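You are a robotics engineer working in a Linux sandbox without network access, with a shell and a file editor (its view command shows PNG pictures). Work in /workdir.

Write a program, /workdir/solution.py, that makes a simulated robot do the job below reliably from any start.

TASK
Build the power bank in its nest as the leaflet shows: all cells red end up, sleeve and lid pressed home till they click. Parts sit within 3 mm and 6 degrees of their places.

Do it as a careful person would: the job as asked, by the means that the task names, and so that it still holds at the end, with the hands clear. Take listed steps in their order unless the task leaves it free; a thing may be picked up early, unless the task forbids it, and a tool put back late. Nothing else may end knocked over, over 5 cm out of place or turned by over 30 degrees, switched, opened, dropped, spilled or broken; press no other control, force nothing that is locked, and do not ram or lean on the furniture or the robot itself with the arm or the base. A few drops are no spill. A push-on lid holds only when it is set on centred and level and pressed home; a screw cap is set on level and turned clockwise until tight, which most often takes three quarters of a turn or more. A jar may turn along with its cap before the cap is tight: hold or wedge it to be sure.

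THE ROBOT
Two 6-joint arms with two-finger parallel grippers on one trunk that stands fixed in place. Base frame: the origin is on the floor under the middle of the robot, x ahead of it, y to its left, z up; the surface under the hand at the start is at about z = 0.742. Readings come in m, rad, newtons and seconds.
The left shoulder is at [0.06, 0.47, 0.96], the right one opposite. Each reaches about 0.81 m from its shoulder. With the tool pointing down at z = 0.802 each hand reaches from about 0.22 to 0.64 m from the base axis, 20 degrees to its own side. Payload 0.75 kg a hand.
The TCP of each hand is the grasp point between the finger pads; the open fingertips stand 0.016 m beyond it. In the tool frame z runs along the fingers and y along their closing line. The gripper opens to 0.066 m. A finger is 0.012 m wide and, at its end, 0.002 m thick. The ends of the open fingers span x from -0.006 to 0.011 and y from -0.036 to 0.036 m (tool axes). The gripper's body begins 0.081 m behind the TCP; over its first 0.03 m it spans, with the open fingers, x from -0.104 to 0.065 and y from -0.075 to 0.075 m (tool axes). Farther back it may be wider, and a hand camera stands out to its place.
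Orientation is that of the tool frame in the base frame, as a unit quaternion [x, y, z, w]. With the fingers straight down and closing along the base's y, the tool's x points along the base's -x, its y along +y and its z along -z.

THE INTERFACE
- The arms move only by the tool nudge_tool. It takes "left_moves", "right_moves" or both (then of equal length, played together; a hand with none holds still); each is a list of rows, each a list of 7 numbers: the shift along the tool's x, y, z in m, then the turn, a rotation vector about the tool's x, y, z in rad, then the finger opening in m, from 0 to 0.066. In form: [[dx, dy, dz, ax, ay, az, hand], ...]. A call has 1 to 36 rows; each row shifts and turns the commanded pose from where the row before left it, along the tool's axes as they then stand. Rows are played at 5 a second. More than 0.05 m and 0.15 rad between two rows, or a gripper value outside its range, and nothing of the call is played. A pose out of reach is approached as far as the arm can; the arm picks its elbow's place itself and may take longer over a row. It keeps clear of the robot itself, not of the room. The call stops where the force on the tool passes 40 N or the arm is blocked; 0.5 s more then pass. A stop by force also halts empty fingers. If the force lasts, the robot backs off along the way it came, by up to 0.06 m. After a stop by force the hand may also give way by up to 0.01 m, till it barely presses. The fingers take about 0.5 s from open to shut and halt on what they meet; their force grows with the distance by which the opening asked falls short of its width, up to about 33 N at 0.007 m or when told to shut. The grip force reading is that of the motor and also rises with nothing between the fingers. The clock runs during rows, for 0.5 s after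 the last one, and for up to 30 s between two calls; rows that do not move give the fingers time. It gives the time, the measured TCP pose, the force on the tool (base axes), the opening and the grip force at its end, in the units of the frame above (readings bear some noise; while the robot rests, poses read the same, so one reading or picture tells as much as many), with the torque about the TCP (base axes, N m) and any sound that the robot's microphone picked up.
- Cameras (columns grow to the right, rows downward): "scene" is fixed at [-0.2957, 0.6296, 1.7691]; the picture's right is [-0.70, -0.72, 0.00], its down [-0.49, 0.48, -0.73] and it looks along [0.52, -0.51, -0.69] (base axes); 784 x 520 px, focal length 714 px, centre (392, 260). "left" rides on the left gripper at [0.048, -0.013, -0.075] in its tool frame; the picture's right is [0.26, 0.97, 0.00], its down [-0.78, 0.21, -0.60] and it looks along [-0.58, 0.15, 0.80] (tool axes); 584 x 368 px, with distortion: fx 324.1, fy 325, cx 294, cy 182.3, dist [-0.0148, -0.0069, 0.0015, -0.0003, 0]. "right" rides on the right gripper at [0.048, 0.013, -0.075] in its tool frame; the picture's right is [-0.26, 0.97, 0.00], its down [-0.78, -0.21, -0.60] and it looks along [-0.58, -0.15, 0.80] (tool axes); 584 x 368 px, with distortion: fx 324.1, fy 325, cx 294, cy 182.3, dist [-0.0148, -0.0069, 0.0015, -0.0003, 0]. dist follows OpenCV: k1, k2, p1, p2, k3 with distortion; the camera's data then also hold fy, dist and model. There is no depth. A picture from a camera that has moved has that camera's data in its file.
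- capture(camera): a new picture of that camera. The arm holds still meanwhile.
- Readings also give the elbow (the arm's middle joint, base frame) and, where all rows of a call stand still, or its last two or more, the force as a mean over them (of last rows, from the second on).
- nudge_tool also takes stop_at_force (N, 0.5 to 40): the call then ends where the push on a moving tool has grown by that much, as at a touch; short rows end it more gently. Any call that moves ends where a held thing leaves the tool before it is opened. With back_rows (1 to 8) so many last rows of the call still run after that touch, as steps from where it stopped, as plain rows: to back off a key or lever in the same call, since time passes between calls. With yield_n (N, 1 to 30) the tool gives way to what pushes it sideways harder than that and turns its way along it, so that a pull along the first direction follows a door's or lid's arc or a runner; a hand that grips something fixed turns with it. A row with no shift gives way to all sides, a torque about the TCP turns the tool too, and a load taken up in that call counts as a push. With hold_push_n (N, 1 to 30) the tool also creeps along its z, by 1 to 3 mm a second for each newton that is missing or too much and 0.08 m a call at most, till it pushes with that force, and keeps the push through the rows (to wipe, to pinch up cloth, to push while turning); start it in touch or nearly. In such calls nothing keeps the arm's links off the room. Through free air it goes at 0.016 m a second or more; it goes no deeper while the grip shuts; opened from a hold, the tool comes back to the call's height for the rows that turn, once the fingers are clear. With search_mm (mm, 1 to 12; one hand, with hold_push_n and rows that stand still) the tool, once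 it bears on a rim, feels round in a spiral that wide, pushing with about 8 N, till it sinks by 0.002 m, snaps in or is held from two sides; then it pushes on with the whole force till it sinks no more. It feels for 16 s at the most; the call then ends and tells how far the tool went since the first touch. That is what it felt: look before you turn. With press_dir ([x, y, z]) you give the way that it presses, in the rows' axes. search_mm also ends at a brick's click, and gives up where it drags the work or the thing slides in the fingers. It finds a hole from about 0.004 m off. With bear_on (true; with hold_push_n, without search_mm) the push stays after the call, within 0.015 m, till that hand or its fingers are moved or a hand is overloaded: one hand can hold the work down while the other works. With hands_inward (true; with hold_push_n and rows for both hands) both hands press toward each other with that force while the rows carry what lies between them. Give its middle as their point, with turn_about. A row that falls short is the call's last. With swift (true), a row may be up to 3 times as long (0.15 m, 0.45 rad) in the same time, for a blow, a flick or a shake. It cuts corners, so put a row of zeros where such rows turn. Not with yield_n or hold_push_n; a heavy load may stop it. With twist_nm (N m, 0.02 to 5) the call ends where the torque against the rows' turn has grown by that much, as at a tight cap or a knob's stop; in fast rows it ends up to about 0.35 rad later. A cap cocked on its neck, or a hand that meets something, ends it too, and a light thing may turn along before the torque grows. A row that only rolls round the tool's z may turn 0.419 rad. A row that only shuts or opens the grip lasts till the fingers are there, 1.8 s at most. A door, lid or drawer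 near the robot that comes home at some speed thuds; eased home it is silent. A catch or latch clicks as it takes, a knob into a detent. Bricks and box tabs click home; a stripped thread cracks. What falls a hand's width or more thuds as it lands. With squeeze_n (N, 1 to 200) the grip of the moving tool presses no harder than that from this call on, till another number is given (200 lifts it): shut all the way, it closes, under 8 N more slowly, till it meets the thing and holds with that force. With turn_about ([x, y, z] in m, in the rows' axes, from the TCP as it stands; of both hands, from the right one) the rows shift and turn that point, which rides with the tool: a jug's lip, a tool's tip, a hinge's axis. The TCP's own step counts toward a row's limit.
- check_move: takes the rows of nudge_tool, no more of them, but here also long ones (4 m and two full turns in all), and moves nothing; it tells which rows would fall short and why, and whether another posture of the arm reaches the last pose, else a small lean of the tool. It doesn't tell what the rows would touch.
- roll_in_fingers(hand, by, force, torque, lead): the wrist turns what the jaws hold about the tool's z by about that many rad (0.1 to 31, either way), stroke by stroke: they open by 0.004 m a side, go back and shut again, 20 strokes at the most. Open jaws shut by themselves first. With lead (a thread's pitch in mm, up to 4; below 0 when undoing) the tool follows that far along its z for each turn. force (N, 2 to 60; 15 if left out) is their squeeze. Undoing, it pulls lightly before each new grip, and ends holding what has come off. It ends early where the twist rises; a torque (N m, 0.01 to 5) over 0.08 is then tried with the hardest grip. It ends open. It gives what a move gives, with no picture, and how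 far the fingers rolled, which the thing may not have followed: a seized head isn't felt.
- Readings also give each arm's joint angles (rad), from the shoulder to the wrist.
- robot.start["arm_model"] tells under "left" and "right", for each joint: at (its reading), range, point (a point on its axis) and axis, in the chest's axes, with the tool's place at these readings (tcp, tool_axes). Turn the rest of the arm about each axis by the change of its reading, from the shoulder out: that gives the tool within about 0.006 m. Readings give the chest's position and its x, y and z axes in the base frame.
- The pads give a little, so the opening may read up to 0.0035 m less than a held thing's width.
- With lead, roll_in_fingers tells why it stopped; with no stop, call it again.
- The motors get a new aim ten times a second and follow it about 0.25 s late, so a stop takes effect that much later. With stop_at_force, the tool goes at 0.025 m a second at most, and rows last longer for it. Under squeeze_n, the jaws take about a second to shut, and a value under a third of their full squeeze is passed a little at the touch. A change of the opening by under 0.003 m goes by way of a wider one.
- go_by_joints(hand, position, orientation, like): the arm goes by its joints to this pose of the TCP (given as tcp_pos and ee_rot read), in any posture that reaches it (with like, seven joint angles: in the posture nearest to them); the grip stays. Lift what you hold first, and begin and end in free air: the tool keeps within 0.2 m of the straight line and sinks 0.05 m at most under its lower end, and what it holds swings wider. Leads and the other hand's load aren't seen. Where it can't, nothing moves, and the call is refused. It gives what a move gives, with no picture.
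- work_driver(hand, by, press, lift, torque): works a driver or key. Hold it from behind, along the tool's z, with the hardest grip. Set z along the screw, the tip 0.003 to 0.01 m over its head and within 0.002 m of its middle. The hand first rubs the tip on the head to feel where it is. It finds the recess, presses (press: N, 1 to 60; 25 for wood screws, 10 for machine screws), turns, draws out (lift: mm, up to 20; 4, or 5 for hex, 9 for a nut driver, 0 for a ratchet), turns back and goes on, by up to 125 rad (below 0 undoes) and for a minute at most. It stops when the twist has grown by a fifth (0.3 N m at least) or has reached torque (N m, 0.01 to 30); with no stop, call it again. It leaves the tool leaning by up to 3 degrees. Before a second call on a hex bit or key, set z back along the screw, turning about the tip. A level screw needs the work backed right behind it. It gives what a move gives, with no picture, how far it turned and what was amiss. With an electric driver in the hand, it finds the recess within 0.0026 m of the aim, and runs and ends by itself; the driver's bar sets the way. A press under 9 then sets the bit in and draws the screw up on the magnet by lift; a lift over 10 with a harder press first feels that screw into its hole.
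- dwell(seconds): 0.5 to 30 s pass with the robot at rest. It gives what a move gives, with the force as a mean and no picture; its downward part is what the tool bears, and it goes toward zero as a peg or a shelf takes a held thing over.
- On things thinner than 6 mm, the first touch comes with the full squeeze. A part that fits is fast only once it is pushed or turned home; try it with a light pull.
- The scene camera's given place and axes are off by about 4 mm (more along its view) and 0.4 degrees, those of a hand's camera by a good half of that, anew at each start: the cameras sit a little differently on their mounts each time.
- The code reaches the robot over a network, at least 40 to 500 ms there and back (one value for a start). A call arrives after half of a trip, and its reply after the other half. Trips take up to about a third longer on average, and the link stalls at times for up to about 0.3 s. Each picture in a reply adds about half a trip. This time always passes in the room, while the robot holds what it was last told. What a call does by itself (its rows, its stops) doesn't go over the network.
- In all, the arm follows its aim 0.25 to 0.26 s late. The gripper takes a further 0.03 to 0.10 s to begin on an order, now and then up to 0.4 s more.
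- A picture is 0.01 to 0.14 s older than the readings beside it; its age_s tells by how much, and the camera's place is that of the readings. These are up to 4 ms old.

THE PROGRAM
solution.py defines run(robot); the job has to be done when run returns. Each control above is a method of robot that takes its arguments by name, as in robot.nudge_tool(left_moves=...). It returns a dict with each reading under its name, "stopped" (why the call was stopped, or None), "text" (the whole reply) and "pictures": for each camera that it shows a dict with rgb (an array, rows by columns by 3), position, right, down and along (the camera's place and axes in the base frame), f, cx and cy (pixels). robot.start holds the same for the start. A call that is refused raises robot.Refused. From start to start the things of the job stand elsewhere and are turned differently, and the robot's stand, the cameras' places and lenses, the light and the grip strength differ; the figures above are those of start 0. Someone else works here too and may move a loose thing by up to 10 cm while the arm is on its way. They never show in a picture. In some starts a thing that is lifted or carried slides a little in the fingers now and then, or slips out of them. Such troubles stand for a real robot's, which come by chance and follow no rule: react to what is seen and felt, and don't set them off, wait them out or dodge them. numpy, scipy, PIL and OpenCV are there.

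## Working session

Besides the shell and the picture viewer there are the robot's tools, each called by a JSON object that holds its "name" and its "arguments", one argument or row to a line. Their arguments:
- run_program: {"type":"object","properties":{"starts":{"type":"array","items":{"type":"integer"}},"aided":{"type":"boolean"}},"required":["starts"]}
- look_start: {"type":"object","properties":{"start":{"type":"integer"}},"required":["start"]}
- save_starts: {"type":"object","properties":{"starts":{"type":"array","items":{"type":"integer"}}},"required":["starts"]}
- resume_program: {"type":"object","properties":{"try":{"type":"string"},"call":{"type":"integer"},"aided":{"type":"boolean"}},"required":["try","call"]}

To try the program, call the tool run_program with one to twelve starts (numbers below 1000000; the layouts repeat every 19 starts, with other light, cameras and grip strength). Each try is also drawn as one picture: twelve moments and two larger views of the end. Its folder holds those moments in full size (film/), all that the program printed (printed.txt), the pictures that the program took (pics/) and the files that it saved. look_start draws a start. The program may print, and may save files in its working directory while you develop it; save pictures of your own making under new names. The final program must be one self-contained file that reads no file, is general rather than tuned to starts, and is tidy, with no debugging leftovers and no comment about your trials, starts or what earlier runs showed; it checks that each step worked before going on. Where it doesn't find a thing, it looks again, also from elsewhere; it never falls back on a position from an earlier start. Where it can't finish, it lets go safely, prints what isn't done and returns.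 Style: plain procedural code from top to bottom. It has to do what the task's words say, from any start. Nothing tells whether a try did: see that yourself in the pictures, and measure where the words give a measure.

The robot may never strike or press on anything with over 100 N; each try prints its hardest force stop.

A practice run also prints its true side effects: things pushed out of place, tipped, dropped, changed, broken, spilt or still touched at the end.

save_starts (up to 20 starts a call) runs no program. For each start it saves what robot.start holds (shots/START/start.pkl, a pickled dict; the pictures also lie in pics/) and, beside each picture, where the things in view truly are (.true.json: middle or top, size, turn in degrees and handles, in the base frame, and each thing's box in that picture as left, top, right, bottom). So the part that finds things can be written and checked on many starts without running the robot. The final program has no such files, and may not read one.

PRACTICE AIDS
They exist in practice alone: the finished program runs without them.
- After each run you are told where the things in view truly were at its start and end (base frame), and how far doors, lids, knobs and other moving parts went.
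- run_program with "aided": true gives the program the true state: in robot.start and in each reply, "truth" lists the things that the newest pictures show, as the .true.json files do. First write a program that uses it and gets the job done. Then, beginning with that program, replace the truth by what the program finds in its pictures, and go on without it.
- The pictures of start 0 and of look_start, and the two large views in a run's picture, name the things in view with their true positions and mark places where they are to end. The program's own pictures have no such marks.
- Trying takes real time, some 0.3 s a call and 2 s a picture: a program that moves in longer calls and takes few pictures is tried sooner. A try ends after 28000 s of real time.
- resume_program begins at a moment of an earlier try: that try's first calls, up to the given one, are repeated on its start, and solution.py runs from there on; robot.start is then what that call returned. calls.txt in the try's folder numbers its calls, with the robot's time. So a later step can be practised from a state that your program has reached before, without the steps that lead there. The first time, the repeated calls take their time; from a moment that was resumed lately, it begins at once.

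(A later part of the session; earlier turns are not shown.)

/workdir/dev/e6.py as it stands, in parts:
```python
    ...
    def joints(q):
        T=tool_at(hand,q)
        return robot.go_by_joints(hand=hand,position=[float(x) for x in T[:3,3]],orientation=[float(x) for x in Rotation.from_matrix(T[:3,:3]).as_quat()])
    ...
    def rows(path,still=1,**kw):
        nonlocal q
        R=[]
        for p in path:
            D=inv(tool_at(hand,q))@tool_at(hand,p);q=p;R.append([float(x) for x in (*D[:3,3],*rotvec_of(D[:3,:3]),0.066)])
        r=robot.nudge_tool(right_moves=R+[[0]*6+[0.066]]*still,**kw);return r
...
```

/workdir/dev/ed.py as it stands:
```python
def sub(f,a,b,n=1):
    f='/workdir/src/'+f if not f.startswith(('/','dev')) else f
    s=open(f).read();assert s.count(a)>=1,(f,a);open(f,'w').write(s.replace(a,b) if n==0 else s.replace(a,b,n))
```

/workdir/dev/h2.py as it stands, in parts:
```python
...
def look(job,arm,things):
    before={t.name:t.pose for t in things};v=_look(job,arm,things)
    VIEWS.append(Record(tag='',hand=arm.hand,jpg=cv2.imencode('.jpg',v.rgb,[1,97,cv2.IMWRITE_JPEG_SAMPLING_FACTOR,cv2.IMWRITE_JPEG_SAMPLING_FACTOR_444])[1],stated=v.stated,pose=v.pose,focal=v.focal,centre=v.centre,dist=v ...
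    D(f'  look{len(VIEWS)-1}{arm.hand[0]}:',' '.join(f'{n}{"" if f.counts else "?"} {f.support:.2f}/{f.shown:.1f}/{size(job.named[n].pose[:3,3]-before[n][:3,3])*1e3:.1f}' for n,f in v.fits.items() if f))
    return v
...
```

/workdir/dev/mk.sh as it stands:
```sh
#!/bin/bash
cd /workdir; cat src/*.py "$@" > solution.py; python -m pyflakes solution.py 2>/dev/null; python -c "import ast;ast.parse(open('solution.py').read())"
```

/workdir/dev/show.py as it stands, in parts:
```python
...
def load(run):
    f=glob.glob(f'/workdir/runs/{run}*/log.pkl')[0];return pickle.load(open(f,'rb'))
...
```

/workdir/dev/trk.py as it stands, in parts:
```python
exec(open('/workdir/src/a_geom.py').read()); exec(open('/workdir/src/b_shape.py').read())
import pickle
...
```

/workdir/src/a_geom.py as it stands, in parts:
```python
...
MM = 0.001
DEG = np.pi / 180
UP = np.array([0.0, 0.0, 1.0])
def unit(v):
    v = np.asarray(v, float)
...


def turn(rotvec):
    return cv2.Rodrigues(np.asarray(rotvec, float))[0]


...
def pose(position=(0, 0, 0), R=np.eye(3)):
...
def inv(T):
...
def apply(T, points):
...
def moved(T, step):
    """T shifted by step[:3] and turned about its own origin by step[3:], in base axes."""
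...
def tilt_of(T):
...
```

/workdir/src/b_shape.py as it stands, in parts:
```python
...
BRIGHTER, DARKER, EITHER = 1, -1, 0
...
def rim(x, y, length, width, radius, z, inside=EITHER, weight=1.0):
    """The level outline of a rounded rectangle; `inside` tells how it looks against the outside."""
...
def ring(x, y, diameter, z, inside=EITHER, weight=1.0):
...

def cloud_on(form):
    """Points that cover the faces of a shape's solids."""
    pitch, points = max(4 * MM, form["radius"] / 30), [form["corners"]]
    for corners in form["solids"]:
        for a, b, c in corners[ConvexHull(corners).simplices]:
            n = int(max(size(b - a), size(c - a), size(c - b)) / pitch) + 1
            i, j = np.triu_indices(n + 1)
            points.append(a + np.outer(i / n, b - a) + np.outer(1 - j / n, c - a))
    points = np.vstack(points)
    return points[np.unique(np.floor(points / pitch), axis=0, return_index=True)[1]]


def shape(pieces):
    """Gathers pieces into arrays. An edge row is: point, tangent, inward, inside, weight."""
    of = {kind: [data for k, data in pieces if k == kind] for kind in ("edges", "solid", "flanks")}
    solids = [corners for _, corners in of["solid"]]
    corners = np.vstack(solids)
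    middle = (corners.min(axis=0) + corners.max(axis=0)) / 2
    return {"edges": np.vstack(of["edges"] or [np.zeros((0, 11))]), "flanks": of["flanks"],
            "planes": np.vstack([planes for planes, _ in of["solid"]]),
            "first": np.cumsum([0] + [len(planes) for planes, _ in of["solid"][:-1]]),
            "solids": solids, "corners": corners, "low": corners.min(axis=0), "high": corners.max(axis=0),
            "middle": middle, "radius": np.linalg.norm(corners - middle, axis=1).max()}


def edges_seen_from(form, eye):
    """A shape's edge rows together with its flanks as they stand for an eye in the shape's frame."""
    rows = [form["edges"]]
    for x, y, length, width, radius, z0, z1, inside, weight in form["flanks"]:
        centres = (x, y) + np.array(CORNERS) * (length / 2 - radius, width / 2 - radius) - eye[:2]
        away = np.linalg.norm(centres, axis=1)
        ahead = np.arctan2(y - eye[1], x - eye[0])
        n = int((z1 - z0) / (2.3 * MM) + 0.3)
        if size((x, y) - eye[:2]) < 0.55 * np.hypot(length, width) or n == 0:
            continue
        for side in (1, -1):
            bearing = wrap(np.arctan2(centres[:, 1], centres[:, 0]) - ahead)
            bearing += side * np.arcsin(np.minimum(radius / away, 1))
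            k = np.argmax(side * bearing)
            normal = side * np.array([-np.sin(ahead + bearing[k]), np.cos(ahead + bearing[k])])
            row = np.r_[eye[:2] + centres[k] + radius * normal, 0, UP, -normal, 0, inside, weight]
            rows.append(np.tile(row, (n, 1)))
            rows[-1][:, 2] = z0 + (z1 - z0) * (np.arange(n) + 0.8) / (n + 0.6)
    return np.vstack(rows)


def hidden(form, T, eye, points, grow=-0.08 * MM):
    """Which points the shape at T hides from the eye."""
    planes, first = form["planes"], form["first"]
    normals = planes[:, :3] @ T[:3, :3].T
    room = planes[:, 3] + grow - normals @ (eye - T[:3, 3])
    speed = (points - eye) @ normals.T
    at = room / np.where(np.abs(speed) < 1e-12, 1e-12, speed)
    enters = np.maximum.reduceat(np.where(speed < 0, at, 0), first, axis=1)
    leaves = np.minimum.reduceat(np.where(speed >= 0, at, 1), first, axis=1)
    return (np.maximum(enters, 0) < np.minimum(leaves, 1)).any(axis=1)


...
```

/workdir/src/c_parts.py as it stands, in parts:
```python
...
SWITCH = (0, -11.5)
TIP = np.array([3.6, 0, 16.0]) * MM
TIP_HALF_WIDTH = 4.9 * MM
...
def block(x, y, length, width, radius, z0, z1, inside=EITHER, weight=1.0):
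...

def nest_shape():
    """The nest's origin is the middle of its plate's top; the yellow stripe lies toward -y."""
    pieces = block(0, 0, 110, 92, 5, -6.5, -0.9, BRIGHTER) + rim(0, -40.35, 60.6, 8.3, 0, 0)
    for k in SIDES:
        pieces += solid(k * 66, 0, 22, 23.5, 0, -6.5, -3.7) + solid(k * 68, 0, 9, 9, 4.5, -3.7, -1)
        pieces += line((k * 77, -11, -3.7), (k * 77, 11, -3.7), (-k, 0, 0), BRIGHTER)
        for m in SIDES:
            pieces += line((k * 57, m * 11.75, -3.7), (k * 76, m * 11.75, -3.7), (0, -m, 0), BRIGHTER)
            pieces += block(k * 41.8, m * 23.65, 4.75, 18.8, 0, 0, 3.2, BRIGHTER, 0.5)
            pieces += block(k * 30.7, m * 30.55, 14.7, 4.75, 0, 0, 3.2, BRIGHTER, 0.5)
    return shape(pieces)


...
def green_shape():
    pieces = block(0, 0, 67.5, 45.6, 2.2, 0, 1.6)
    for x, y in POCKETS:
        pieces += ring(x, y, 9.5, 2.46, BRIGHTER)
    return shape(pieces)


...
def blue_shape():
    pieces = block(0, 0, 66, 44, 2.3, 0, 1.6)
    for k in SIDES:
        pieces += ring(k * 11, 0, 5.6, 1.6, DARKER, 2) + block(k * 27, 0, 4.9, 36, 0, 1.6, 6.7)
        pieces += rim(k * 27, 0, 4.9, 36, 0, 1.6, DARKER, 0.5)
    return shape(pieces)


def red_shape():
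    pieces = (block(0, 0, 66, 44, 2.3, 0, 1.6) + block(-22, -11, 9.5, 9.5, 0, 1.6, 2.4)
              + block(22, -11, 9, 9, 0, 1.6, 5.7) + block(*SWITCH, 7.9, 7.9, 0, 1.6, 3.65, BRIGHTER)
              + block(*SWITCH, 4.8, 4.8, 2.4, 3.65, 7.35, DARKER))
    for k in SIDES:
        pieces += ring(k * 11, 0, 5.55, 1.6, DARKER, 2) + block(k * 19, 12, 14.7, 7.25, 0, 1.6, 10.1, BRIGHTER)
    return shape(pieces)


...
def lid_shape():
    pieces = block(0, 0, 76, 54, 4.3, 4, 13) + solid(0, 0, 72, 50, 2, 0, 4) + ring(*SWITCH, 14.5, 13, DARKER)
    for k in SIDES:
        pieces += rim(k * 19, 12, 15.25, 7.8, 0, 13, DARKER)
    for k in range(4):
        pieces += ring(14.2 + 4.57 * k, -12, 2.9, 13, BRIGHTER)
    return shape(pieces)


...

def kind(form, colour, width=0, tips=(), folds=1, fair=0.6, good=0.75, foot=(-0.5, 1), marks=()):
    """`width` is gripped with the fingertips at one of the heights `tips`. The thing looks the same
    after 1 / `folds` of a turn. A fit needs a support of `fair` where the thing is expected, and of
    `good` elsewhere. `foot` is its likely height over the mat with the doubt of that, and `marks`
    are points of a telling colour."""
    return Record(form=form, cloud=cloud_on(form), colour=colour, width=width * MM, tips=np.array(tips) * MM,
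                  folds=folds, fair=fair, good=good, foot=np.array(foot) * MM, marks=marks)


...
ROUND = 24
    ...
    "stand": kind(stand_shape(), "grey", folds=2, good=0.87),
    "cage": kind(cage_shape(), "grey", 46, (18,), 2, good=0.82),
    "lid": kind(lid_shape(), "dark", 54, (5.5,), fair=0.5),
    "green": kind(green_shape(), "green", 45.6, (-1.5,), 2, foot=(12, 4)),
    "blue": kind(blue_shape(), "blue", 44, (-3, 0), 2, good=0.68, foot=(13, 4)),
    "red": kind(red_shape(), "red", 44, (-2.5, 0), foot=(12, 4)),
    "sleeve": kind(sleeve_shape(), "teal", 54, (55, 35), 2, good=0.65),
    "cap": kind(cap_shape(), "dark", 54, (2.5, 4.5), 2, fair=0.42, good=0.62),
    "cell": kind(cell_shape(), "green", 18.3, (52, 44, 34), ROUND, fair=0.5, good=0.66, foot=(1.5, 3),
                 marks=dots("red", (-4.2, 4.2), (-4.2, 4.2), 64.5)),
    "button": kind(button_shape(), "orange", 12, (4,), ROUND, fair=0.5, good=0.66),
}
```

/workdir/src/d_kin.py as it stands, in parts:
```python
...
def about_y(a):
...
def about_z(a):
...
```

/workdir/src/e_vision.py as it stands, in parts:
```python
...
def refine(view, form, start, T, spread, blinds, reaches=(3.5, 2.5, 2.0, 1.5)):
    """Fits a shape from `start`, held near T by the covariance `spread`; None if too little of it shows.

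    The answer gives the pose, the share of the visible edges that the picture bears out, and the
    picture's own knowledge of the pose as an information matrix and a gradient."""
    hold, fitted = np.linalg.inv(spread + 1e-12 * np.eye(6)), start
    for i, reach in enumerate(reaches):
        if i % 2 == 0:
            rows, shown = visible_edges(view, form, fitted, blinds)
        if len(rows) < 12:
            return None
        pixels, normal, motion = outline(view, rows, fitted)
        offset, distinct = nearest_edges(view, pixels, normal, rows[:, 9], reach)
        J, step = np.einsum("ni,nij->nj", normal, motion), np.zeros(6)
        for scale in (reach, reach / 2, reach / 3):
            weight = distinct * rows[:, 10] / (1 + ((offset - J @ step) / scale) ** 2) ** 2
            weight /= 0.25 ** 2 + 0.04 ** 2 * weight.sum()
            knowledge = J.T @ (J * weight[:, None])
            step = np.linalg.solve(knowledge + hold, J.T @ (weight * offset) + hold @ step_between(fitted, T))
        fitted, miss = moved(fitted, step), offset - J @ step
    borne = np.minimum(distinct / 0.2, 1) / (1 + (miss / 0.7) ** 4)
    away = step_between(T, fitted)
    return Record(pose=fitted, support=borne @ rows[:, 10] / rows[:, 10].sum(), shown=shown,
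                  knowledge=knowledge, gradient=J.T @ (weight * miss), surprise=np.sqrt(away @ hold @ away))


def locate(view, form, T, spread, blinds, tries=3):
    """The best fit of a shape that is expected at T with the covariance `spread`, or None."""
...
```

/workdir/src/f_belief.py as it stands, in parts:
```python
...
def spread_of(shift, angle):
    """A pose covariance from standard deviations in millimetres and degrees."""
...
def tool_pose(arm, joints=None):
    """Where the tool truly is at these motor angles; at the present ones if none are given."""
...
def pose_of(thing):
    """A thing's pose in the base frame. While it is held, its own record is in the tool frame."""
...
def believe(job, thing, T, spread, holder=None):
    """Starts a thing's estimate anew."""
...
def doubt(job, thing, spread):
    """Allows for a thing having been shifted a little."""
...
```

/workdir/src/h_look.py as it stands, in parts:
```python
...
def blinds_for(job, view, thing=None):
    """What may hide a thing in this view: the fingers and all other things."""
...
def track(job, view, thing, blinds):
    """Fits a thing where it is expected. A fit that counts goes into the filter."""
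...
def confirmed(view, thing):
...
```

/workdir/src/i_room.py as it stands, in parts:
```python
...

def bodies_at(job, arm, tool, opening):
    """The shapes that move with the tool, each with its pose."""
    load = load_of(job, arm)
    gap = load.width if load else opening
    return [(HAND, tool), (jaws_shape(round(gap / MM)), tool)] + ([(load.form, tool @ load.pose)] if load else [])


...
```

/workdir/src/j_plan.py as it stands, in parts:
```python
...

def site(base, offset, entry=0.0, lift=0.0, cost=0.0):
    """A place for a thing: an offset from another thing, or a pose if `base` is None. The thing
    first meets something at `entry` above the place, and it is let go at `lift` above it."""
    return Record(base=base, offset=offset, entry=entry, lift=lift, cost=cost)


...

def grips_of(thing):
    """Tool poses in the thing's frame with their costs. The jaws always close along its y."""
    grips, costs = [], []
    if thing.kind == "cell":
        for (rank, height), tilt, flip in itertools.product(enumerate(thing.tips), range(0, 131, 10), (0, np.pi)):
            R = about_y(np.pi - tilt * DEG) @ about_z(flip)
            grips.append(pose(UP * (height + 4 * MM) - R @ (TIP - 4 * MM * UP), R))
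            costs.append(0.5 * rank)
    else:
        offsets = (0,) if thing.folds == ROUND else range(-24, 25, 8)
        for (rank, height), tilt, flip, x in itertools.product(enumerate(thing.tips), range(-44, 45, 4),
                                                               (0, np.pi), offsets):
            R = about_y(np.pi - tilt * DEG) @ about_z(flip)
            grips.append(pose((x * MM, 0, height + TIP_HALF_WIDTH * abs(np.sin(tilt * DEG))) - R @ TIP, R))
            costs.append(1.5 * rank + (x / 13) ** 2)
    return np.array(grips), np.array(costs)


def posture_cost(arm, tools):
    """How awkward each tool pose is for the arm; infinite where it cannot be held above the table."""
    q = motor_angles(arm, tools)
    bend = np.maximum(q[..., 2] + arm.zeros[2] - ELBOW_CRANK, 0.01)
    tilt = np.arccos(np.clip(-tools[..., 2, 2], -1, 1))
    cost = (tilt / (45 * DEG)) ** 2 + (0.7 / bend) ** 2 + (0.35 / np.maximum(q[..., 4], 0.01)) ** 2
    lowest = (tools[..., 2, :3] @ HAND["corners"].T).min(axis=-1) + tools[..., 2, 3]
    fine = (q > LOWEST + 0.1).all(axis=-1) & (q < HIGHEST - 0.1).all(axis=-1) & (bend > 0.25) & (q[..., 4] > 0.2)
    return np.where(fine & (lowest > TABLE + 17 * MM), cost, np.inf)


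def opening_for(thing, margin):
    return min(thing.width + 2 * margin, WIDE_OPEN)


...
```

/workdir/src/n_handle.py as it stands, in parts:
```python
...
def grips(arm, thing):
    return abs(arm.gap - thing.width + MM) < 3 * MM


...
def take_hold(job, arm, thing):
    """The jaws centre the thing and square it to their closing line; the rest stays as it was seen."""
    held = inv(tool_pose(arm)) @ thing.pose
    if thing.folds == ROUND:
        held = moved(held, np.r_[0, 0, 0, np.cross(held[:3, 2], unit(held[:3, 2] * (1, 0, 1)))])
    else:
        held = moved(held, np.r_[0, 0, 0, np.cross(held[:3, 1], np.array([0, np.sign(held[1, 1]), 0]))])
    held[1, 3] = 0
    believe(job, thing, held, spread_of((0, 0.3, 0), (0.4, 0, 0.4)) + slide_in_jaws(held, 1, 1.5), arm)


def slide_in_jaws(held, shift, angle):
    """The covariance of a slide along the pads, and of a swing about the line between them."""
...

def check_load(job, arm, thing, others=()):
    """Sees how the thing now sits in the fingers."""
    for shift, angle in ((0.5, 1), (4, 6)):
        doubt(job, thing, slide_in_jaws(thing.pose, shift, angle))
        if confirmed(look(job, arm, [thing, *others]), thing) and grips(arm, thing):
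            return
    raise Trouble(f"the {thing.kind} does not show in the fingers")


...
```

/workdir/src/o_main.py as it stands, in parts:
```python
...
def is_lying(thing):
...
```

```bash
cd /workdir; cat src/o_*.py dev/h2.py dev/ck.py dev/ed.py
```

```text
# ----------------------------------------------------------------------------
# The job.
# ----------------------------------------------------------------------------

ORDER = ("cap", "green", "cage", *["cell"] * 6, "blue", "red", "button", "sleeve", "lid")
LATCHING = ("sleeve", "lid")
MOST_LEGS = 24
SEATS = {  # what a part sits on and where; over that, the heights of the first touch and of letting go; in mm
    "cap": ("nest", (0, 0, 0.2), 3.5, (0,)),
    "green": ("cap", (0, 0, 7.8), 5.2, (6.5, 8, 9.5, 11, 13)),
    "cage": ("cap", (0, 0, 9.4), 3.6, (0,)),
    "cell": ("cage", (0, 0, 0.9), 35, (10, 14, 18, 22, 26)),
    "blue": ("cage", (0, 0, 67.4), 13, (0,)),
    "red": ("cage", (0, 0, 74.1), 5.4, (0,)),
    "button": ("red", (*SWITCH, 3.65), 3.7, (0,)),
    "sleeve": ("cap", (0, 0, 7), 85, (0,)),
    "lid": ("sleeve", (0, 0, 75.4), 7, (0,)),
}


def begin(robot):
    """The records of both arms and of all things. Each camera's mount is trued up on its own fingers."""
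    names = [name for kind in KINDS for name in ([f"cell {k + 1}" for k in range(6)] if kind == "cell" else [kind])]
    job = Record(robot=robot, arms={}, things=[], clicks=0, setbacks=0, faced=[], hints=[], followed=[],
                 dice=np.random.default_rng(0),
                 spread=block_diag(ARM_SPREAD, ARM_SPREAD, np.zeros((6 * len(names) + 6,) * 2)),
                 mat=np.zeros(GROUND.shape[:2], bool), unseen=np.ones(GROUND.shape[:2]))
    for k, name in enumerate(names + ["leaflet"]):
        sort = name.split()[0]
        job.things.append(Record(name=name, kind=sort, pose=None, holder=None, built=False, slot=48 + 6 * k,
                                 **vars(KINDS.get(sort) or kind(leaflet_shape(), "pale"))))
    job.named = {thing.name: thing for thing in job.things}
    for k, hand in enumerate(HANDS):
        joints = joints_read(robot.start, hand)
        mount = inv(tool_at(hand, joints)) @ view_of(robot.start["pictures"][hand]).stated
        job.arms[hand] = Record(hand=hand, slot=24 * k, joints=joints, zeros=np.zeros(6), mount=mount,
                                stated_mount=mount, base=np.eye(4), wobble=np.zeros(6), aim=joints,
                                aim_known=False, opening=WIDE_OPEN, gap=robot.start[hand + "_opening"],
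                                fence=WORK_AREA[1, 0], sticks=False, drag=0)
    for arm in job.arms.values():
        view = take_view(job, arm)
        track(job, view, Record(form=view.jaws, pose=np.eye(4), holder=arm, slot=None, fair=0.6, good=0.6), [])
        arm.tint = finger_tint(view)
    return job


def seats_for(job, sort):
    base, (x, y, z), entry, lifts = SEATS[sort]
    offsets = [pose(np.array([*xy, z]) * MM) for xy in (POCKETS if sort == "cell" else [(x, y)])]
    taken = [thing.pose[:3, 3] for thing in job.things if thing.built and thing.kind == sort]
    return [site(job.named[base], offset, entry * MM, lift * MM, lift / 8) for offset in offsets for lift in lifts
            if all(size((job.named[base].pose @ offset)[:3, 3] - other) > 10 * MM for other in taken)]


def spots_for(job, thing, stance=np.eye(4)):
    """Places on the bare mat, away from the nest, where a thing can be set down."""
    free = np.uint8(job.mat)
    others = cloud_of(other for other in known(job) if other is not thing)
    cells = np.round((others[:, :2] - GROUND[0, 0, :2]) / PITCH).astype(int)
    free[tuple(cells[((cells >= 0) & (cells < free.shape)).all(axis=1)].T)] = 0
    radius = np.linalg.norm(apply(stance, thing.form["corners"])[:, :2], axis=1).max()
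    room = cv2.distanceTransform(np.pad(free, 1), cv2.DIST_L2, 5)[1:-1, 1:-1].ravel() * PITCH - radius
    points = GROUND.reshape(-1, 3)
    away = np.linalg.norm(points - job.named["nest"].pose[:3, 3], axis=1)
    costs = 3 * np.maximum(1 - room / (45 * MM), 0) + 3 * np.maximum(1 - (away - radius) / 0.14, 0)
    scores = (room > 14 * MM) * (away > radius + 75 * MM) * (away < 0.42) / (1 + costs + 5 * np.abs(points[:, 1]))
    yaws = np.arange(0, 360 / (thing.folds if stance is not LYING else 1), 30) * DEG
    return [site(None, level(points[k], yaw) @ stance, cost=costs[k])
            for k in best_apart(points * (1, 1, 0), scores, 50 * MM, 12) for yaw in yaws]


def is_lying(thing):
    return tilt_of(pose_of(thing)) > 0.5


def on_nest(job, thing):
    local = apply(inv(job.named["nest"].pose) @ pose_of(thing), thing.cloud)
    return (np.abs(local[:, :2]) < (52 * MM, 45 * MM)).all(axis=1).any()


def way_for(job, thing, to_seat, obstacles=None):
    """The next leg toward a thing's seat, or else toward a spot where it stands out of the way."""
    upright = spots_for(job, thing)
    lying = spots_for(job, thing, LYING) if thing.kind == "cell" and is_lying(thing) else []
    goals, spots = (seats_for(job, thing.kind), upright + lying) if to_seat else (upright, lying)
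    rolls = (0,) if thing.holder or thing.folds == ROUND else (0, 4 * DEG, 8 * DEG)
    best = None
    for roll in rolls if goals else ():
        if not best or best.cost > RELAY_COST * (1 + roll / (4 * DEG)):
            best = cheapest([best, plan(job, thing, goals, spots, obstacles or known(job), roll)])
    return best and Record(**vars(best), thing=thing, to_seat=to_seat)


def hindrance(job, leg):
    """The loose thing that is most in the way of the hand on this leg."""
    def room(other):
        jaws, cloud = jaws_shape(round(opening_for(leg.thing, 4 * MM) / MM)), cloud_of([other])
        return min(distance_to(form, T, cloud) for form in (HAND, jaws) for T in (leg.thing.pose @ leg.grip, leg.tool))

    return min((other for other in loose_things(job) if other is not leg.thing), key=room, default=None)


def cheapest(legs):
    return min(filter(None, legs), key=lambda leg: leg.cost, default=None)


def next_leg(job, sort):
    """What to move next so that a thing of this sort gets built in."""
    for thing in known(job):
        if thing.holder:
            to_seat = thing.kind == sort and job.setbacks % 3 < 2
            return way_for(job, thing, to_seat) or way_for(job, thing, False)
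    loose = loose_things(job)
    astray = [thing for thing in loose if is_lying(thing) or on_nest(job, thing)]
    leg = cheapest(way_for(job, thing, thing.kind == sort) for thing in astray)
    if leg:
        return leg
    wanted = [thing for thing in loose if thing.kind == sort]
    leg = cheapest(way_for(job, thing, True) for thing in wanted)
    if not leg or leg.cost > 2 * RELAY_COST:
        fixed = [thing for thing in known(job) if thing.built or not thing.width]
        free = cheapest(way_for(job, thing, True, fixed) for thing in wanted)
        if free and (not leg or leg.cost > free.cost + RELAY_COST):
            return way_for(job, hindrance(job, free), False) or leg
    return leg


def sits_in(thing, T, place):
    """Whether a thing at T is down in its seat."""
    local = inv(pose_at(place)) @ T
    height, tilt = (5 * MM, 6 * DEG) if thing.kind == "cell" else (2 * MM, (7 if thing.folds == ROUND else 2.5) * DEG)
    middle = apply(local, thing.form["middle"]) - thing.form["middle"]
    return size(middle[:2]) < 2.5 * MM and middle[2] < height and tilt_of(local) < tilt


def inspect(job, arm, thing, place):
    """Makes sure that a thing sits in its seat: it has to fit the picture there about as well as
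    anywhere near. If in doubt, it is looked at from a second and a third side."""
    snug = free_axes(thing, pose_at(place), (0.6, 0.6, 0.3), 0.3, 0.8)
    for _ in range(3):
        view = look(job, arm, [*landmarks(job, place), thing])
        blinds, free_fit = blinds_for(job, view, thing), view.fits[thing.name]
        fits = (free_fit, locate(view, thing.form, pose_at(place), 2 * snug, blinds))
        if thing.built or confirmed(view, thing) and any(
                fit.support > free_fit.support - 0.04 and sits_in(thing, fit.pose, place) for fit in filter(None, fits)):
            believe_on(job, thing, place.base, place.offset, snug)
            track(job, view, thing, blinds)
            thing.built = True
            return
        doubt(job, thing, free_axes(thing, thing.pose, 1.5, 2, 2))
        arm = face(job, middle_of(thing) + thing.form["middle"][2] * UP, 0.17 + thing.form["radius"], thing) or arm
    raise Trouble(f"the {thing.kind} does not sit in its place")


def carry(job, leg):
    thing, arm = leg.thing, leg.arm
    if not thing.holder:
        pick_up(job, arm, thing, leg.grip)
        leg = way_for(job, thing, leg.to_seat) or leg
    clicks = job.clicks
    put_down(job, arm, thing, leg.place, leg.spin)
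    if leg.place.base and thing.kind in LATCHING:
        press_home(job, arm, thing, leg.place, clicks)
        thing.built = True
    let_go(job, arm, thing, leg.place)
    if leg.place.base:
        inspect(job, arm, thing, leg.place)
    elif not confirmed(take_stock(job, arm), thing):
        raise Trouble(f"the {thing.kind} does not stand where it was put")


def get_ready(job):
    """Notices a thing that has left the fingers, and takes the hands out from among the things."""
    for arm in job.arms.values():
        thing = load_of(job, arm)
        if thing and not grips(arm, thing):
            lose(job, thing)
        get_clear(job, arm)


def build_in(job, sort):
    """Gets one more thing of this sort into its seat; tells whether that worked."""
    done, job.setbacks = sum(thing.built for thing in job.things), 0
    for _ in range(MOST_LEGS):
        leg = None
        try:
            get_ready(job)
            at_hand = any(thing.kind == sort and not thing.built for thing in known(job))
            search(job, 8 if at_hand and job.named["nest"].pose is not None else 30)
            leg = job.named["nest"].pose is not None and next_leg(job, sort)
            if not leg:
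                raise Trouble(f"no way is found to take the {sort} to its place")
            carry(job, leg)
        except Trouble as trouble:
            print(f"Setback: {trouble}.")
            job.setbacks += 1
            if leg and any(leg.thing is thing for thing in loose_things(job)):
                unsettle(job, leg.thing)
        if sum(thing.built for thing in job.things) > done:
            return True
    return False


def finish(job):
    """Sets down whatever is still held, and takes both hands away."""
    for arm in job.arms.values():
        for _ in range(3):
            with contextlib.suppress(Trouble):
                get_ready(job)
                leg = load_of(job, arm) and way_for(job, load_of(job, arm), False)
                if leg:
                    carry(job, leg)
                park(job, arm)


def run(robot):
    job = begin(robot)
    survey(job)
    search(job)
    left = list(ORDER)
    while left and build_in(job, left[0]):
        left.pop(0)
    finish(job)
    print(f"Not done: {', '.join(left)}." if left else "The power bank is built; sleeve and lid have clicked.")
import pickle,time,traceback
np.set_printoptions(precision=2,suppress=True,linewidth=200)
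SC=np.repeat([MM,DEG],3)
LOG=[];VIEWS=[];STATE=None;JOB=[];SUM=[]
f1=lambda v,s=1e3:' '.join('%.1f'%(x*s) for x in v)
_out=open('dbg.txt','w')
def D(*a):
    j=JOB[0] if JOB else None
    print(f'[{j.robot.n if j else 0}]',*a,file=_out,flush=True)
_print=print
def print(*a,**k):
    if not k: D('!!',*a)
    _print(*a,**k)
_steer=steer
def steer(job,arm,miss,sink,free=False):
    LOG.append((arm.hand,arm.aim.copy(),arm.joints.copy(),miss,bearing(arm)));D('      ',f1(miss),'p %.1f'%(bearing(arm)*1e3),'s %.1f'%(sink*1e3),'F' if free else '',f1((arm.aim-arm.joints)[:3]));_steer(job,arm,miss,sink,free)
_look=look
def look(job,arm,things):
    before={t.name:t.pose for t in things};v=_look(job,arm,things)
    VIEWS.append(Record(tag='',hand=arm.hand,jpg=cv2.imencode('.jpg',v.rgb,[1,97,cv2.IMWRITE_JPEG_SAMPLING_FACTOR,cv2.IMWRITE_JPEG_SAMPLING_FACTOR_444])[1],stated=v.stated,pose=v.pose,focal=v.focal,centre=v.centre,dist=v.dist,faint=v.faint,joints=arm.joints,gap=arm.gap,tool=tool_pose(arm),tint=arm.tint,mount=arm.mount,poses={t.name:pose_of(t) for t in known(job)},held=[t.name for t in job.things if t.holder],fits={n:f and (f.support,f.shown) for n,f in v.fits.items()}))
    D(f'  look{len(VIEWS)-1}{arm.hand[0]}:',' '.join(f'{n}{"" if f.counts else "?"} {f.support:.2f}/{f.shown:.1f}/{size(job.named[n].pose[:3,3]-before[n][:3,3])*1e3:.1f}' for n,f in v.fits.items() if f))
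    return v
def where(t): return f'{t.name} at {f1(middle_of(t))} yaw {yaw_of(pose_of(t))/DEG:.0f} tilt {tilt_of(pose_of(t))/DEG:.0f}'
_lose=lose
def lose(job,t): D('  LOSE',where(t));_lose(job,t)
_discover=discover
def discover(job,view):
    b={t.name for t in known(job)};_discover(job,view)
    for t in known(job):
        if t.name not in b: D('  FOUND',where(t));VIEWS[-1].poses[t.name]=t.pose;VIEWS[-1].fits[t.name]=None
_face=face
def face(job,target,d,thing=None):
    a=_face(job,target,d,thing);D('  face',f1(target),thing and thing.name,a and a.hand);return a
_way_for=way_for
def way_for(job,t,to_seat,ob=None):
    t0=time.process_time();leg=_way_for(job,t,to_seat,ob)
    D('  way',t.name,'held' if t.holder else '','seat' if to_seat else 'aside','free' if ob else '',leg and f'{leg.arm.hand} cost {leg.cost:.1f} final {leg.final} tilt {np.arccos(-leg.tool[2,2])/DEG:.0f} camup {leg.tool[2,0]>0} tip {f1(apply(leg.grip,TIP))} lift {leg.place.lift*1e3:.0f} to {f1(pose_at(leg.place)[:3,3])}','t %.1f'%(time.process_time()-t0));return leg
_carry=carry
def carry(job,leg):
    D('==',where(leg.thing),leg.arm.hand,'final',leg.final,'t %.0f'%job.reply['t']);SUM.append(leg.thing.name.replace('ell ','')+('' if leg.place.base else '~'));_carry(job,leg)
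_pick_up=pick_up
def pick_up(job,arm,t,grip):
    _pick_up(job,arm,t,grip);D('  held',f1(step_between(inv(grip),t.pose)/SC,1),'gap',arm.gap)
_put_down=put_down
def put_down(job,arm,t,place,spin):
    _put_down(job,arm,t,place,spin);D('  at',f1(step_between(pose_at(place)@spin,pose_of(t))/SC,1),'lift',place.lift,'p %.1f'%(bearing(arm)*1e3))
_sits_in=sits_in
def sits_in(t,T,place):
    r=_sits_in(t,T,place);D('  sits',r,f1(step_between(pose_at(place),T)/SC,1));return r
_get_ready=get_ready
def get_ready(job):
    checkpoint(job);_get_ready(job)
class Counted:
    def __init__(s,r,n=0): s.r=r;s.n=n;s.start=r.start;s.Refused=r.Refused
    def __getattr__(s,k):
        f=getattr(s.r,k)
        def g(**kw):
            s.n+=1
            try: r=f(**kw)
            except s.Refused as e: D('   REFUSED',k,e);raise
            if r.get('heard'): D('   heard',r['heard'])
            if r.get('stopped'): D('   STOP',r['stopped'],'|',r['text'][:300].replace('\n',' '))
            elif 'reach' in r.get('text',''): D('   TEXT',r['text'][:300].replace('\n',' '))
            return r
        return g
_begin=begin
def checkpoint(job):
    r=job.robot;job.robot=None;rep=job.reply;job.reply={k:v for k,v in rep.items() if k!='pictures'}
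    keep=[(t.form,t.cloud) for t in job.things]
    for t in job.things: t.form=t.cloud=None
    pickle.dump(job,open(f'ck_{r.n:04d}.pkl','wb'))
    for t,k in zip(job.things,keep): t.form,t.cloud=k
    job.robot=r;job.reply=rep
def restore(robot):
    import base64,zlib
    job=pickle.loads(zlib.decompress(base64.b85decode(STATE)));job.robot=Counted(robot,STATE_N)
    for t in job.things: vars(t).update(vars(KINDS.get(t.kind) or kind(leaflet_shape(),'pale')))
    return job
def begin(robot):
    JOB.append(_begin(Counted(robot)));return JOB[0]
_run=run
def run(robot):
    try:
        if STATE:
            job=restore(robot);JOB.append(job);left=list(ORDER)[sum(t.built for t in job.things):]
            while left and build_in(job,left[0]): left.pop(0)
            finish(job);print('left',left)
        else: _run(robot)
    except Exception: print(traceback.format_exc()[-900:])
    finally:
        job=JOB[0];print(' '.join(SUM),'| calls',job.robot.n,'views',len(VIEWS),'cpu %.0f'%time.process_time());job.robot=None;job.reply=None
        pickle.dump((job,LOG,VIEWS),open('log.pkl','wb'))
import sys,glob,base64,zlib,os
f=sorted(glob.glob(f'/workdir/runs/{sys.argv[1]}*/ck_*{sys.argv[2]}*.pkl'))[-1];n=int(os.path.basename(f)[3:7])
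open('/workdir/dev/state.py','w').write(f'STATE={base64.b85encode(zlib.compress(open(f,"rb").read()))!r}\nSTATE_N={n}\n');print(f,n)
def sub(f,a,b,n=1):
    f='/workdir/src/'+f if not f.startswith(('/','dev')) else f
    s=open(f).read();assert s.count(a)>=1,(f,a);open(f,'w').write(s.replace(a,b) if n==0 else s.replace(a,b,n))
```

```bash
cd /workdir; rm -rf bak/src_d; cp -r src bak/src_d; cat > /tmp/e1.py <<'EOF'
import sys;sys.path.insert(0,'/workdir/dev')
from ed import sub
# shapes: undersides
sub('b_shape.py','''def cloud_on(form):''','''def underside(pieces):
    """Edges that count only where the shape is seen from below."""
    return [("under", rows) for _, rows in pieces]


def cloud_on(form):''')
sub('b_shape.py','for kind in ("edges", "solid", "flanks")}','for kind in ("edges", "under", "solid", "flanks")}')
sub('b_shape.py','''"flanks": of["flanks"],
''','''"under": of["under"], "flanks": of["flanks"],
''')
sub('b_shape.py','''    rows = [form["edges"]]
''','''    rows = [form["edges"]] + (form["under"] if eye[2] < 20 * MM else [])
''')
sub('b_shape.py','''def hidden(form''','''def resting(form, R):
    """The pose in which a shape that is turned by R rests on the ground, its middle over the origin."""
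    return pose(-np.r_[(R @ form["middle"])[:2], (form["corners"] @ R[2]).min()], R)


def hidden(form''')
sub('c_parts.py','''    pieces = block(0, 0, 67.5, 45.6, 2.2, 0, 1.6)
''','''    pieces = board(67.5, 45.6)
''')
sub('c_parts.py','''    pieces = block(0, 0, 66, 44, 2.3, 0, 1.6)
''','''    pieces = board(66, 44)
''')
sub('c_parts.py','(block(0, 0, 66, 44, 2.3, 0, 1.6) + block(-22','(board(66, 44) + block(-22')
sub('c_parts.py','''def nest_shape''','''def board(length, width):
    return block(0, 0, length, width, 2.3, 0, 1.6) + underside(rim(0, 0, length, width, 2.3, 0))


def nest_shape''')
sub('c_parts.py','''ring(*SWITCH, 14.5, 13, DARKER)
''','''ring(*SWITCH, 14.5, 13, DARKER)
    pieces += underside(rim(0, 0, 76, 54, 4.3, 4))
''')
sub('c_parts.py','''def kind(form, colour, width=0, tips=(), folds=1, fair=0.6, good=0.75, foot=(-0.5, 1), marks=()):
    """`width` is gripped with the fingertips at one of the heights `tips`. The thing looks the same
    after 1 / `folds` of a turn. A fit needs a support of `fair` where the thing is expected, and of
    `good` elsewhere. `foot` is its likely height over the mat with the doubt of that, and `marks`
    are points of a telling colour."""
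    return Record(form=form, cloud=cloud_on(form), colour=colour, width=width * MM, tips=np.array(tips) * MM,
                  folds=folds, fair=fair, good=good, foot=np.array(foot) * MM, marks=marks)''',
'''def kind(form, colour, width=0, height=0, tips=(), folds=1, fair=0.6, good=0.75, foot=(-0.5, 1), marks=()):
    """A part's body has this `width` and `height`, and is gripped with the fingertips at one of the
    heights `tips`. It looks the same after 1 / `folds` of a turn. A fit needs a support of `fair` where
    the thing is expected, and of `good` elsewhere. `foot` is its likely height over the mat with the
    doubt of that, and `marks` are points of a telling colour."""
    return Record(form=form, cloud=cloud_on(form), colour=colour, width=width * MM, height=height * MM,
                  tips=np.array(tips) * MM, folds=folds, fair=fair, good=good, foot=np.array(foot) * MM, marks=marks)''')
for a,b in (('"grey", 46, (18,)','"grey", 46, 36, (18,)'),('"dark", 54, (5.5,)','"dark", 54, 13, (5.5,)'),('45.6, (-1.5,)','45.6, 1.6, (-1.5,)'),
 ('44, (-3, 0)','44, 1.6, (-3, 0, -1.5)'),('44, (-2.5, 0)','44, 1.6, (-2.5, 0, -1.5)'),('54, (55, 35)','54, 79.4, (55, 35)'),('54, (2.5, 4.5)','54, 13, (2.5, 4.5)'),
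 ('18.3, (52, 44, 34)','18.3, 65, (52, 44, 34, 16)'),('12, (4,)','12, 11.5, (4,)')): sub('c_parts.py',a,b)
# evidence
sub('e_vision.py','''    The answer gives the pose, the share of the visible edges that the picture bears out, and the
    picture's own knowledge of the pose as an information matrix and a gradient."""''','''    The answer gives the pose, the share of the visible edges that the picture bears out (support), how
    many more it bears out than not (evidence), and its knowledge of the pose as a matrix and a gradient."""''')
sub('e_vision.py','''shown=shown,
                  knowledge=knowledge,''','''shown=shown,
                  evidence=(2 * borne - 1) @ rows[:, 10], knowledge=knowledge,
                 ''')
sub('i_room.py','gap = load.width if load else opening','gap = width_of(load) if load else opening')
sub('i_room.py','''def bodies_at(''','''def on_its_side(thing):
    """Whether the jaws close along a thing's z instead of its y, because it has come to stand on a long side."""
    return thing.folds < ROUND and abs(thing.pose[1, 2] if thing.holder else thing.pose[2, 1]) > 0.7


def width_of(thing):
    return thing.height if on_its_side(thing) else thing.width


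def bodies_at(''')
sub('i_room.py','''HIGHEST - 0.1)
        while''','''HIGHEST - 0.1)
        q[4] = max(q[4], min(joints[4], 0.25))
        while''')
# plan
sub('j_plan.py','''def site(base, offset, entry=0.0, lift=0.0, cost=0.0):
    """A place for a thing: an offset from another thing, or a pose if `base` is None. The thing
    first meets something at `entry` above the place, and it is let go at `lift` above it."""
    return Record(base=base, offset=offset, entry=entry, lift=lift, cost=cost)''','''def site(base, offset, entry=0.0, lift=0.0, cost=0.0):
    """A place for a thing: an offset from another thing, or a pose if `base` is None. The thing
    first meets something at `entry` above the place, and it is let go at `lift` above it."""
    return Record(base=base, offset=offset, entry=entry, lift=lift, cost=cost)''')
sub('j_plan.py','''def grips_of(thing):
    """Tool poses in the thing's frame with their costs. The jaws always close along its y."""
    grips, costs = [], []
    if thing.kind == "cell":
        for (rank, height), tilt, flip in itertools.product(enumerate(thing.tips), range(0, 131, 10), (0, np.pi)):
            R = about_y(np.pi - tilt * DEG) @ about_z(flip)
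            grips.append(pose(UP * (height + 4 * MM) - R @ (TIP - 4 * MM * UP), R))
            costs.append(0.5 * rank)
    else:
        offsets = (0,) if thing.folds == ROUND else range(-24, 25, 8)
        for (rank, height), tilt, flip, x in itertools.product(enumerate(thing.tips), range(-44, 45, 4),
                                                               (0, np.pi), offsets):
            R = about_y(np.pi - tilt * DEG) @ about_z(flip)
            grips.append(pose((x * MM, 0, height + TIP_HALF_WIDTH * abs(np.sin(tilt * DEG))) - R @ TIP, R))
            costs.append(1.5 * rank + (x / 13) ** 2)
    return np.array(grips), np.array(costs)
''','''def is_lying(thing):
    """Whether a thing is not upright; for a held one, whether it was picked up so."""
    return thing.lay if thing.holder else tilt_of(thing.pose) > 0.5


def cell_grips(thing):
    """The camera sees a cell swing in the fingers only if it does not look along it."""
    for (rank, height), tilt, flip in itertools.product(enumerate(thing.tips), range(0, 181, 10), (0, np.pi)):
        R = about_y(np.pi - tilt * DEG) @ about_z(flip)
        grip = pose(UP * (height + 4 * MM) - R @ (TIP - 4 * MM * UP), R)
        yield grip, 0.5 * rank + 2 * max(1 - abs(apply(grip, (48 * MM, 0, -75 * MM))[0]) / (25 * MM), 0)


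def upright_grips(thing):
    offsets = (0,) if thing.folds == ROUND else range(-24, 25, 8)
    for (rank, height), tilt, flip, x in itertools.product(enumerate(thing.tips), range(-44, 45, 4), (0, np.pi), offsets):
        R = about_y(np.pi - tilt * DEG) @ about_z(flip)
        tip = (x * MM, 0, height + TIP_HALF_WIDTH * abs(np.sin(tilt * DEG)))
        yield pose(tip - R @ TIP, R), 1.5 * rank + (x / 13) ** 2


def righting_grips(thing):
    """Grips from all round, for a part that has fallen over."""
    closing = turn((np.pi / 2 * on_its_side(thing), 0, 0))
    for quarter, along, tilt, flip in itertools.product(range(4), (-0.6, 0, 0.6), range(-60, 61, 10), (0, np.pi)):
        face = pose(UP * thing.height / 2, closing @ about_y(quarter * np.pi / 2))
        length, _, depth = np.abs((2 * thing.form["high"][0], thing.width, thing.height) @ face[:3, :3])
        R = about_y(np.pi - tilt * DEG) @ about_z(flip)
        sunk = min(0.6 * depth + 2 * MM, 12 * MM) - 0.6 * TIP_HALF_WIDTH * abs(np.sin(tilt * DEG))
        if length > 20 * MM or not along:
            yield face @ pose((along * length / 2, 0, depth / 2 - sunk) - R @ TIP, R), 2 * along ** 2


def grips_of(thing):
    """Tool poses in the thing's frame, and their costs."""
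    grips = cell_grips if thing.kind == "cell" else righting_grips if is_lying(thing) else upright_grips
    return map(np.array, zip(*grips(thing)))
''')
sub('j_plan.py','min(thing.width + 2 * margin','min(width_of(thing) + 2 * margin')
sub('n_handle.py','abs(arm.gap - thing.width + MM)','abs(arm.gap - width_of(thing) + MM)')
sub('n_handle.py','''    held = inv(tool_pose(arm)) @ thing.pose
    if thing.folds == ROUND:
        held = moved(held, np.r_[0, 0, 0, np.cross(held[:3, 2], unit(held[:3, 2] * (1, 0, 1)))])
    else:
        held = moved(held, np.r_[0, 0, 0, np.cross(held[:3, 1], np.array([0, np.sign(held[1, 1]), 0]))])
    held[1, 3] = 0
''','''    middle = pose(UP * thing.height / 2)
    held = inv(tool_pose(arm)) @ thing.pose @ middle
    axis = held[:3, 2 if thing.folds == ROUND or on_its_side(thing) else 1]
    held = moved(held, np.r_[0, -held[1, 3], 0, np.cross(axis, unit(axis * ((1, 0, 1) if thing.folds == ROUND else (0, 1, 0))))])
    held, thing.lay = held @ inv(middle), is_lying(thing)
''')
sub('n_handle.py','''def check_load(job, arm, thing, others=()):
    """Sees how the thing now sits in the fingers."""
    for shift, angle in ((0.5, 1), (4, 6)):
        doubt(job, thing, slide_in_jaws(thing.pose, shift, angle))
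        if confirmed(look(job, arm, [thing, *others]), thing) and grips(arm, thing):
            return
''','''def allow_for_swing(job, view, thing):
    """Starts a held thing's estimate anew if the picture shows it clearly slid or swung in the fingers."""
    def fit_at(swing, shift, angle):
        held = pose(TIP, about_y(swing * DEG)) @ pose(-TIP) @ thing.pose
        spread = axes @ slide_in_jaws(held, shift, angle) @ axes.T + spread_of(0.4, 0.4)
        return locate(view, thing.form, tool @ held, spread, blinds, 2)

    tool, blinds = tool_pose(view.arm), blinds_for(job, view, thing)
    axes, steady = np.kron(np.eye(2), tool[:3, :3]), None
    steady = fit_at(0, 0.8, 1.5)
    swung = max(filter(None, (fit_at(swing, 2.5, 2.5) for swing in (0, -5, 5, -10, 10, -16, 16))),
                key=lambda fit: fit.evidence, default=None)
    if swung and swung.support > thing.fair and (not steady or swung.evidence > steady.evidence + 12):
        held = inv(tool) @ swung.pose
        believe(job, thing, held, spread_of(0.3, 0.4) + slide_in_jaws(held, 1, 1.5), view.arm)


def check_load(job, arm, thing, others=()):
    """Sees how the thing now sits in the fingers."""
    for shift, angle in ((0.5, 1), (4, 6)):
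        view = look(job, arm, others)
        allow_for_swing(job, view, thing)
        doubt(job, thing, slide_in_jaws(thing.pose, shift, angle))
        fit = track(job, view, thing, blinds_for(job, view, thing))
        if fit and fit.counts and grips(arm, thing):
            return
''')
sub('n_handle.py','''    axes, steady = np.kron(np.eye(2), tool[:3, :3]), None
''','''    axes = np.kron(np.eye(2), tool[:3, :3])
''')
sub('o_main.py','''def is_lying(thing):
    return tilt_of(pose_of(thing)) > 0.5


''','')
sub('o_main.py','job.setbacks % 3 < 2','job.setbacks % 2 == 0')
sub('o_main.py','built=False, slot','built=False, fallen=False, slot')
EOF
python /tmp/e1.py; cat dev/dt7.py dev/lib.py dev/show.py dev/cu.py
```

```text
import sys;sys.path.insert(0,'/workdir/dev')
from show import *
def restore_view(job,v):
    v.rgb=cv2.imdecode(v.jpg,1);w=view_of(dict(rgb=v.rgb,right=[1,0,0],down=[0,1,0],along=[0,0,1],position=[0,0,0],f=1,cx=1,cy=1))
    v.light=w.light;v.evidence={};v.colours={};v.arm=job.arms[v.hand];v.jaws=jaws_shape(round(v.gap/MM));v.arm.joints=v.joints;v.arm.mount=v.mount
    for t in job.things: t.pose=v.poses.get(t.name);t.holder=None
if __name__=='__main__':
  job,LOG,V=load(sys.argv[1])
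  for i in eval(sys.argv[2]):
    v=V[i];restore_view(job,v)
    for name in sys.argv[3].split(','):
        th=job.named[name];th.pose=None;bl=blinds_for(job,v)
        for score,T in rough_poses(v,th,raised(np.eye(4),TABLE+th.foot[0]),bl,4):
            f=score>.2 and first_fit(job,v,th,T,bl)
            if f: print(i,name,'%.2f'%score,(f.pose[:3,3]*1e3).round(),'yaw %.0f'%(yaw_of(f.pose)/DEG),'sup %.2f shown %.2f'%(f.support,f.shown))
import glob,pickle,json,time,sys,os
for _f in sorted(glob.glob('/workdir/src/*.py')): exec(compile(open(_f).read(),_f,'exec'))
sys.path.insert(0,'/workdir/dev')
from mont import mont
np.set_printoptions(precision=2,suppress=True,linewidth=200)
SC=np.repeat([MM,DEG],3)
def overlay(view,items,blinds=(),S=3,box=None,pad=12,px=520,gamma=0.8):
    im=cv2.resize((255*(view.rgb[:,:,::-1]/255)**gamma).astype('u1'),None,fx=S,fy=S,interpolation=cv2.INTER_CUBIC);U=[]
    for form,T in items:
        rows,_=visible_edges(view,form,T,[(f,t,0) for f,t in items if t is not T]+list(blinds));u=project(view,apply(T,rows[:,:3]))
        for p in u: cv2.circle(im,tuple(np.round(((p+.5)*S-.5)*8).astype(int)),9,(255,0,255),-1,cv2.LINE_AA,3)
        U.append(u)
    if box=='all': return cv2.resize(im,None,fx=px/im.shape[1],fy=px/im.shape[1],interpolation=cv2.INTER_AREA)[::-1,::-1].copy()
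    U=np.vstack(U)
    if box is None: c=(U.min(0)+U.max(0))/2;r=np.ptp(U,axis=0).max()/2+pad
    else: c,r=np.array(box[:2]),box[2]
    A=np.array([[-1,0,(c[0]+r)*S],[0,-1,(c[1]+r)*S]])*(px/(2*r*S))
    return cv2.warpAffine(im,A,(px,px),flags=cv2.INTER_AREA)
def bundle(build,par,free,views,Ts,iters=6,R=2.0):
    par=dict(par)
    for it in range(iters):
        form=build(par);forms=[build({**par,k:par[k]+1e-2}) for k in free]
        N=len(free)+6*len(views);H=np.eye(N)*1e-2;b=np.zeros(N);rs=[]
        for i,(v,T) in enumerate(zip(views,Ts)):
            eye=v.pose[:3,3];E=edges_seen_from(form,apply(inv(T),eye));P=apply(T,E[:,:3])
            ok=~hidden(form,T,eye,P)&unhidden(v,P,getattr(v,'blinds',()))
            u,n,mo=outline(v,E[ok],T)
            off,w=nearest_edges(v,u,n,E[ok,9],R);w=w*E[ok,10]/(1+(off/(R/3))**2)**2
            J=np.zeros((ok.sum(),N))
            for j,f in enumerate(forms):
                E2=edges_seen_from(f,apply(inv(T),eye))
                if len(E2)==len(E): J[:,j]=((project(v,apply(T,E2[ok,:3]))-u)*n).sum(1)/1e-2
            J[:,len(free)+6*i:][:,:6]=np.einsum('ni,nij->nj',n,mo)
            H+=J.T@(J*w[:,None]);b+=J.T@(w*off);rs.append(np.sqrt((w*off**2).sum()/w.sum()))
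        x=np.linalg.solve(H,b)
        for j,k in enumerate(free): par[k]+=x[j]
        Ts=[moved(T,x[len(free)+6*i:][:6]) for i,T in enumerate(Ts)]
    sd=np.sqrt(np.diag(np.linalg.inv(H)))*0.3
    print(', '.join(f'{k}={par[k]:.2f}'+(f'({sd[j]:.2f})' if sd[j]>.08 else '') for j,k in enumerate(free)),'rms',np.round(np.mean(rs),2))
    return par,Ts
import sys
sys.path.insert(0,'/workdir/dev')
from lib import *
def load(run):
    f=glob.glob(f'/workdir/runs/{run}*/log.pkl')[0];return pickle.load(open(f,'rb'))
def show(run,idx,cols=3,px=580,names=None,crop=False):
    job,LOG,V=load(run)[:3];forms={t.name:t.form for t in job.things};ims=[]
    for i in idx:
        v=V[i]
        if hasattr(v,'jpg'): v.rgb=cv2.imdecode(v.jpg,1)
        it=[(forms[n],v.poses[n]) for n in (names or v.fits) if n in v.poses]
        im=overlay(v,it,[(jaws_shape(round(v.gap/MM)),v.tool,0)],box=None if crop else 'all',px=px)
        cv2.putText(im,f'{i} {v.tag}',(3,14),0,.5,(0,255,255));ims.append(im)
    mont(ims,'/workdir/v/a.png',cols)
if __name__=='__main__':
    show(sys.argv[1],eval(sys.argv[2]),int(sys.argv[3]),int(sys.argv[4]),sys.argv[5].split(',') if len(sys.argv)>5 and sys.argv[5] else None,len(sys.argv)>6)
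import sys;sys.path.insert(0,'/workdir/dev')
from show import *
ims=[]
for run,i,name in eval(sys.argv[1]):
    job,LOG,V=load(run);v=V[i];v.rgb=cv2.imdecode(v.jpg,1);t=job.named[name]
    im=overlay(v,[(t.form,v.poses[name])],px=int(sys.argv[3]),pad=14);cv2.putText(im,f'{i} {name}',(3,14),0,.5,(0,255,255));ims.append(im)
mont(ims,'/workdir/v/a.png',int(sys.argv[2]))
```

```bash
cd /workdir; diff -rq src bak/src_d; dev/mk.sh dev/h2.py; grep -n "allow_for_swing\|righting_grips\|def resting" solution.py
```

```text
Files src/b_shape.py and bak/src_d/b_shape.py differ
Files src/c_parts.py and bak/src_d/c_parts.py differ
Files src/e_vision.py and bak/src_d/e_vision.py differ
Files src/i_room.py and bak/src_d/i_room.py differ
Files src/j_plan.py and bak/src_d/j_plan.py differ
Files src/n_handle.py and bak/src_d/n_handle.py differ
Files src/o_main.py and bak/src_d/o_main.py differ
214:def resting(form, R):
1160:def righting_grips(thing):
1174:    grips = cell_grips if thing.kind == "cell" else righting_grips if is_lying(thing) else upright_grips
1769:def allow_for_swing(job, view, thing):
1790:        allow_for_swing(job, view, thing)
```

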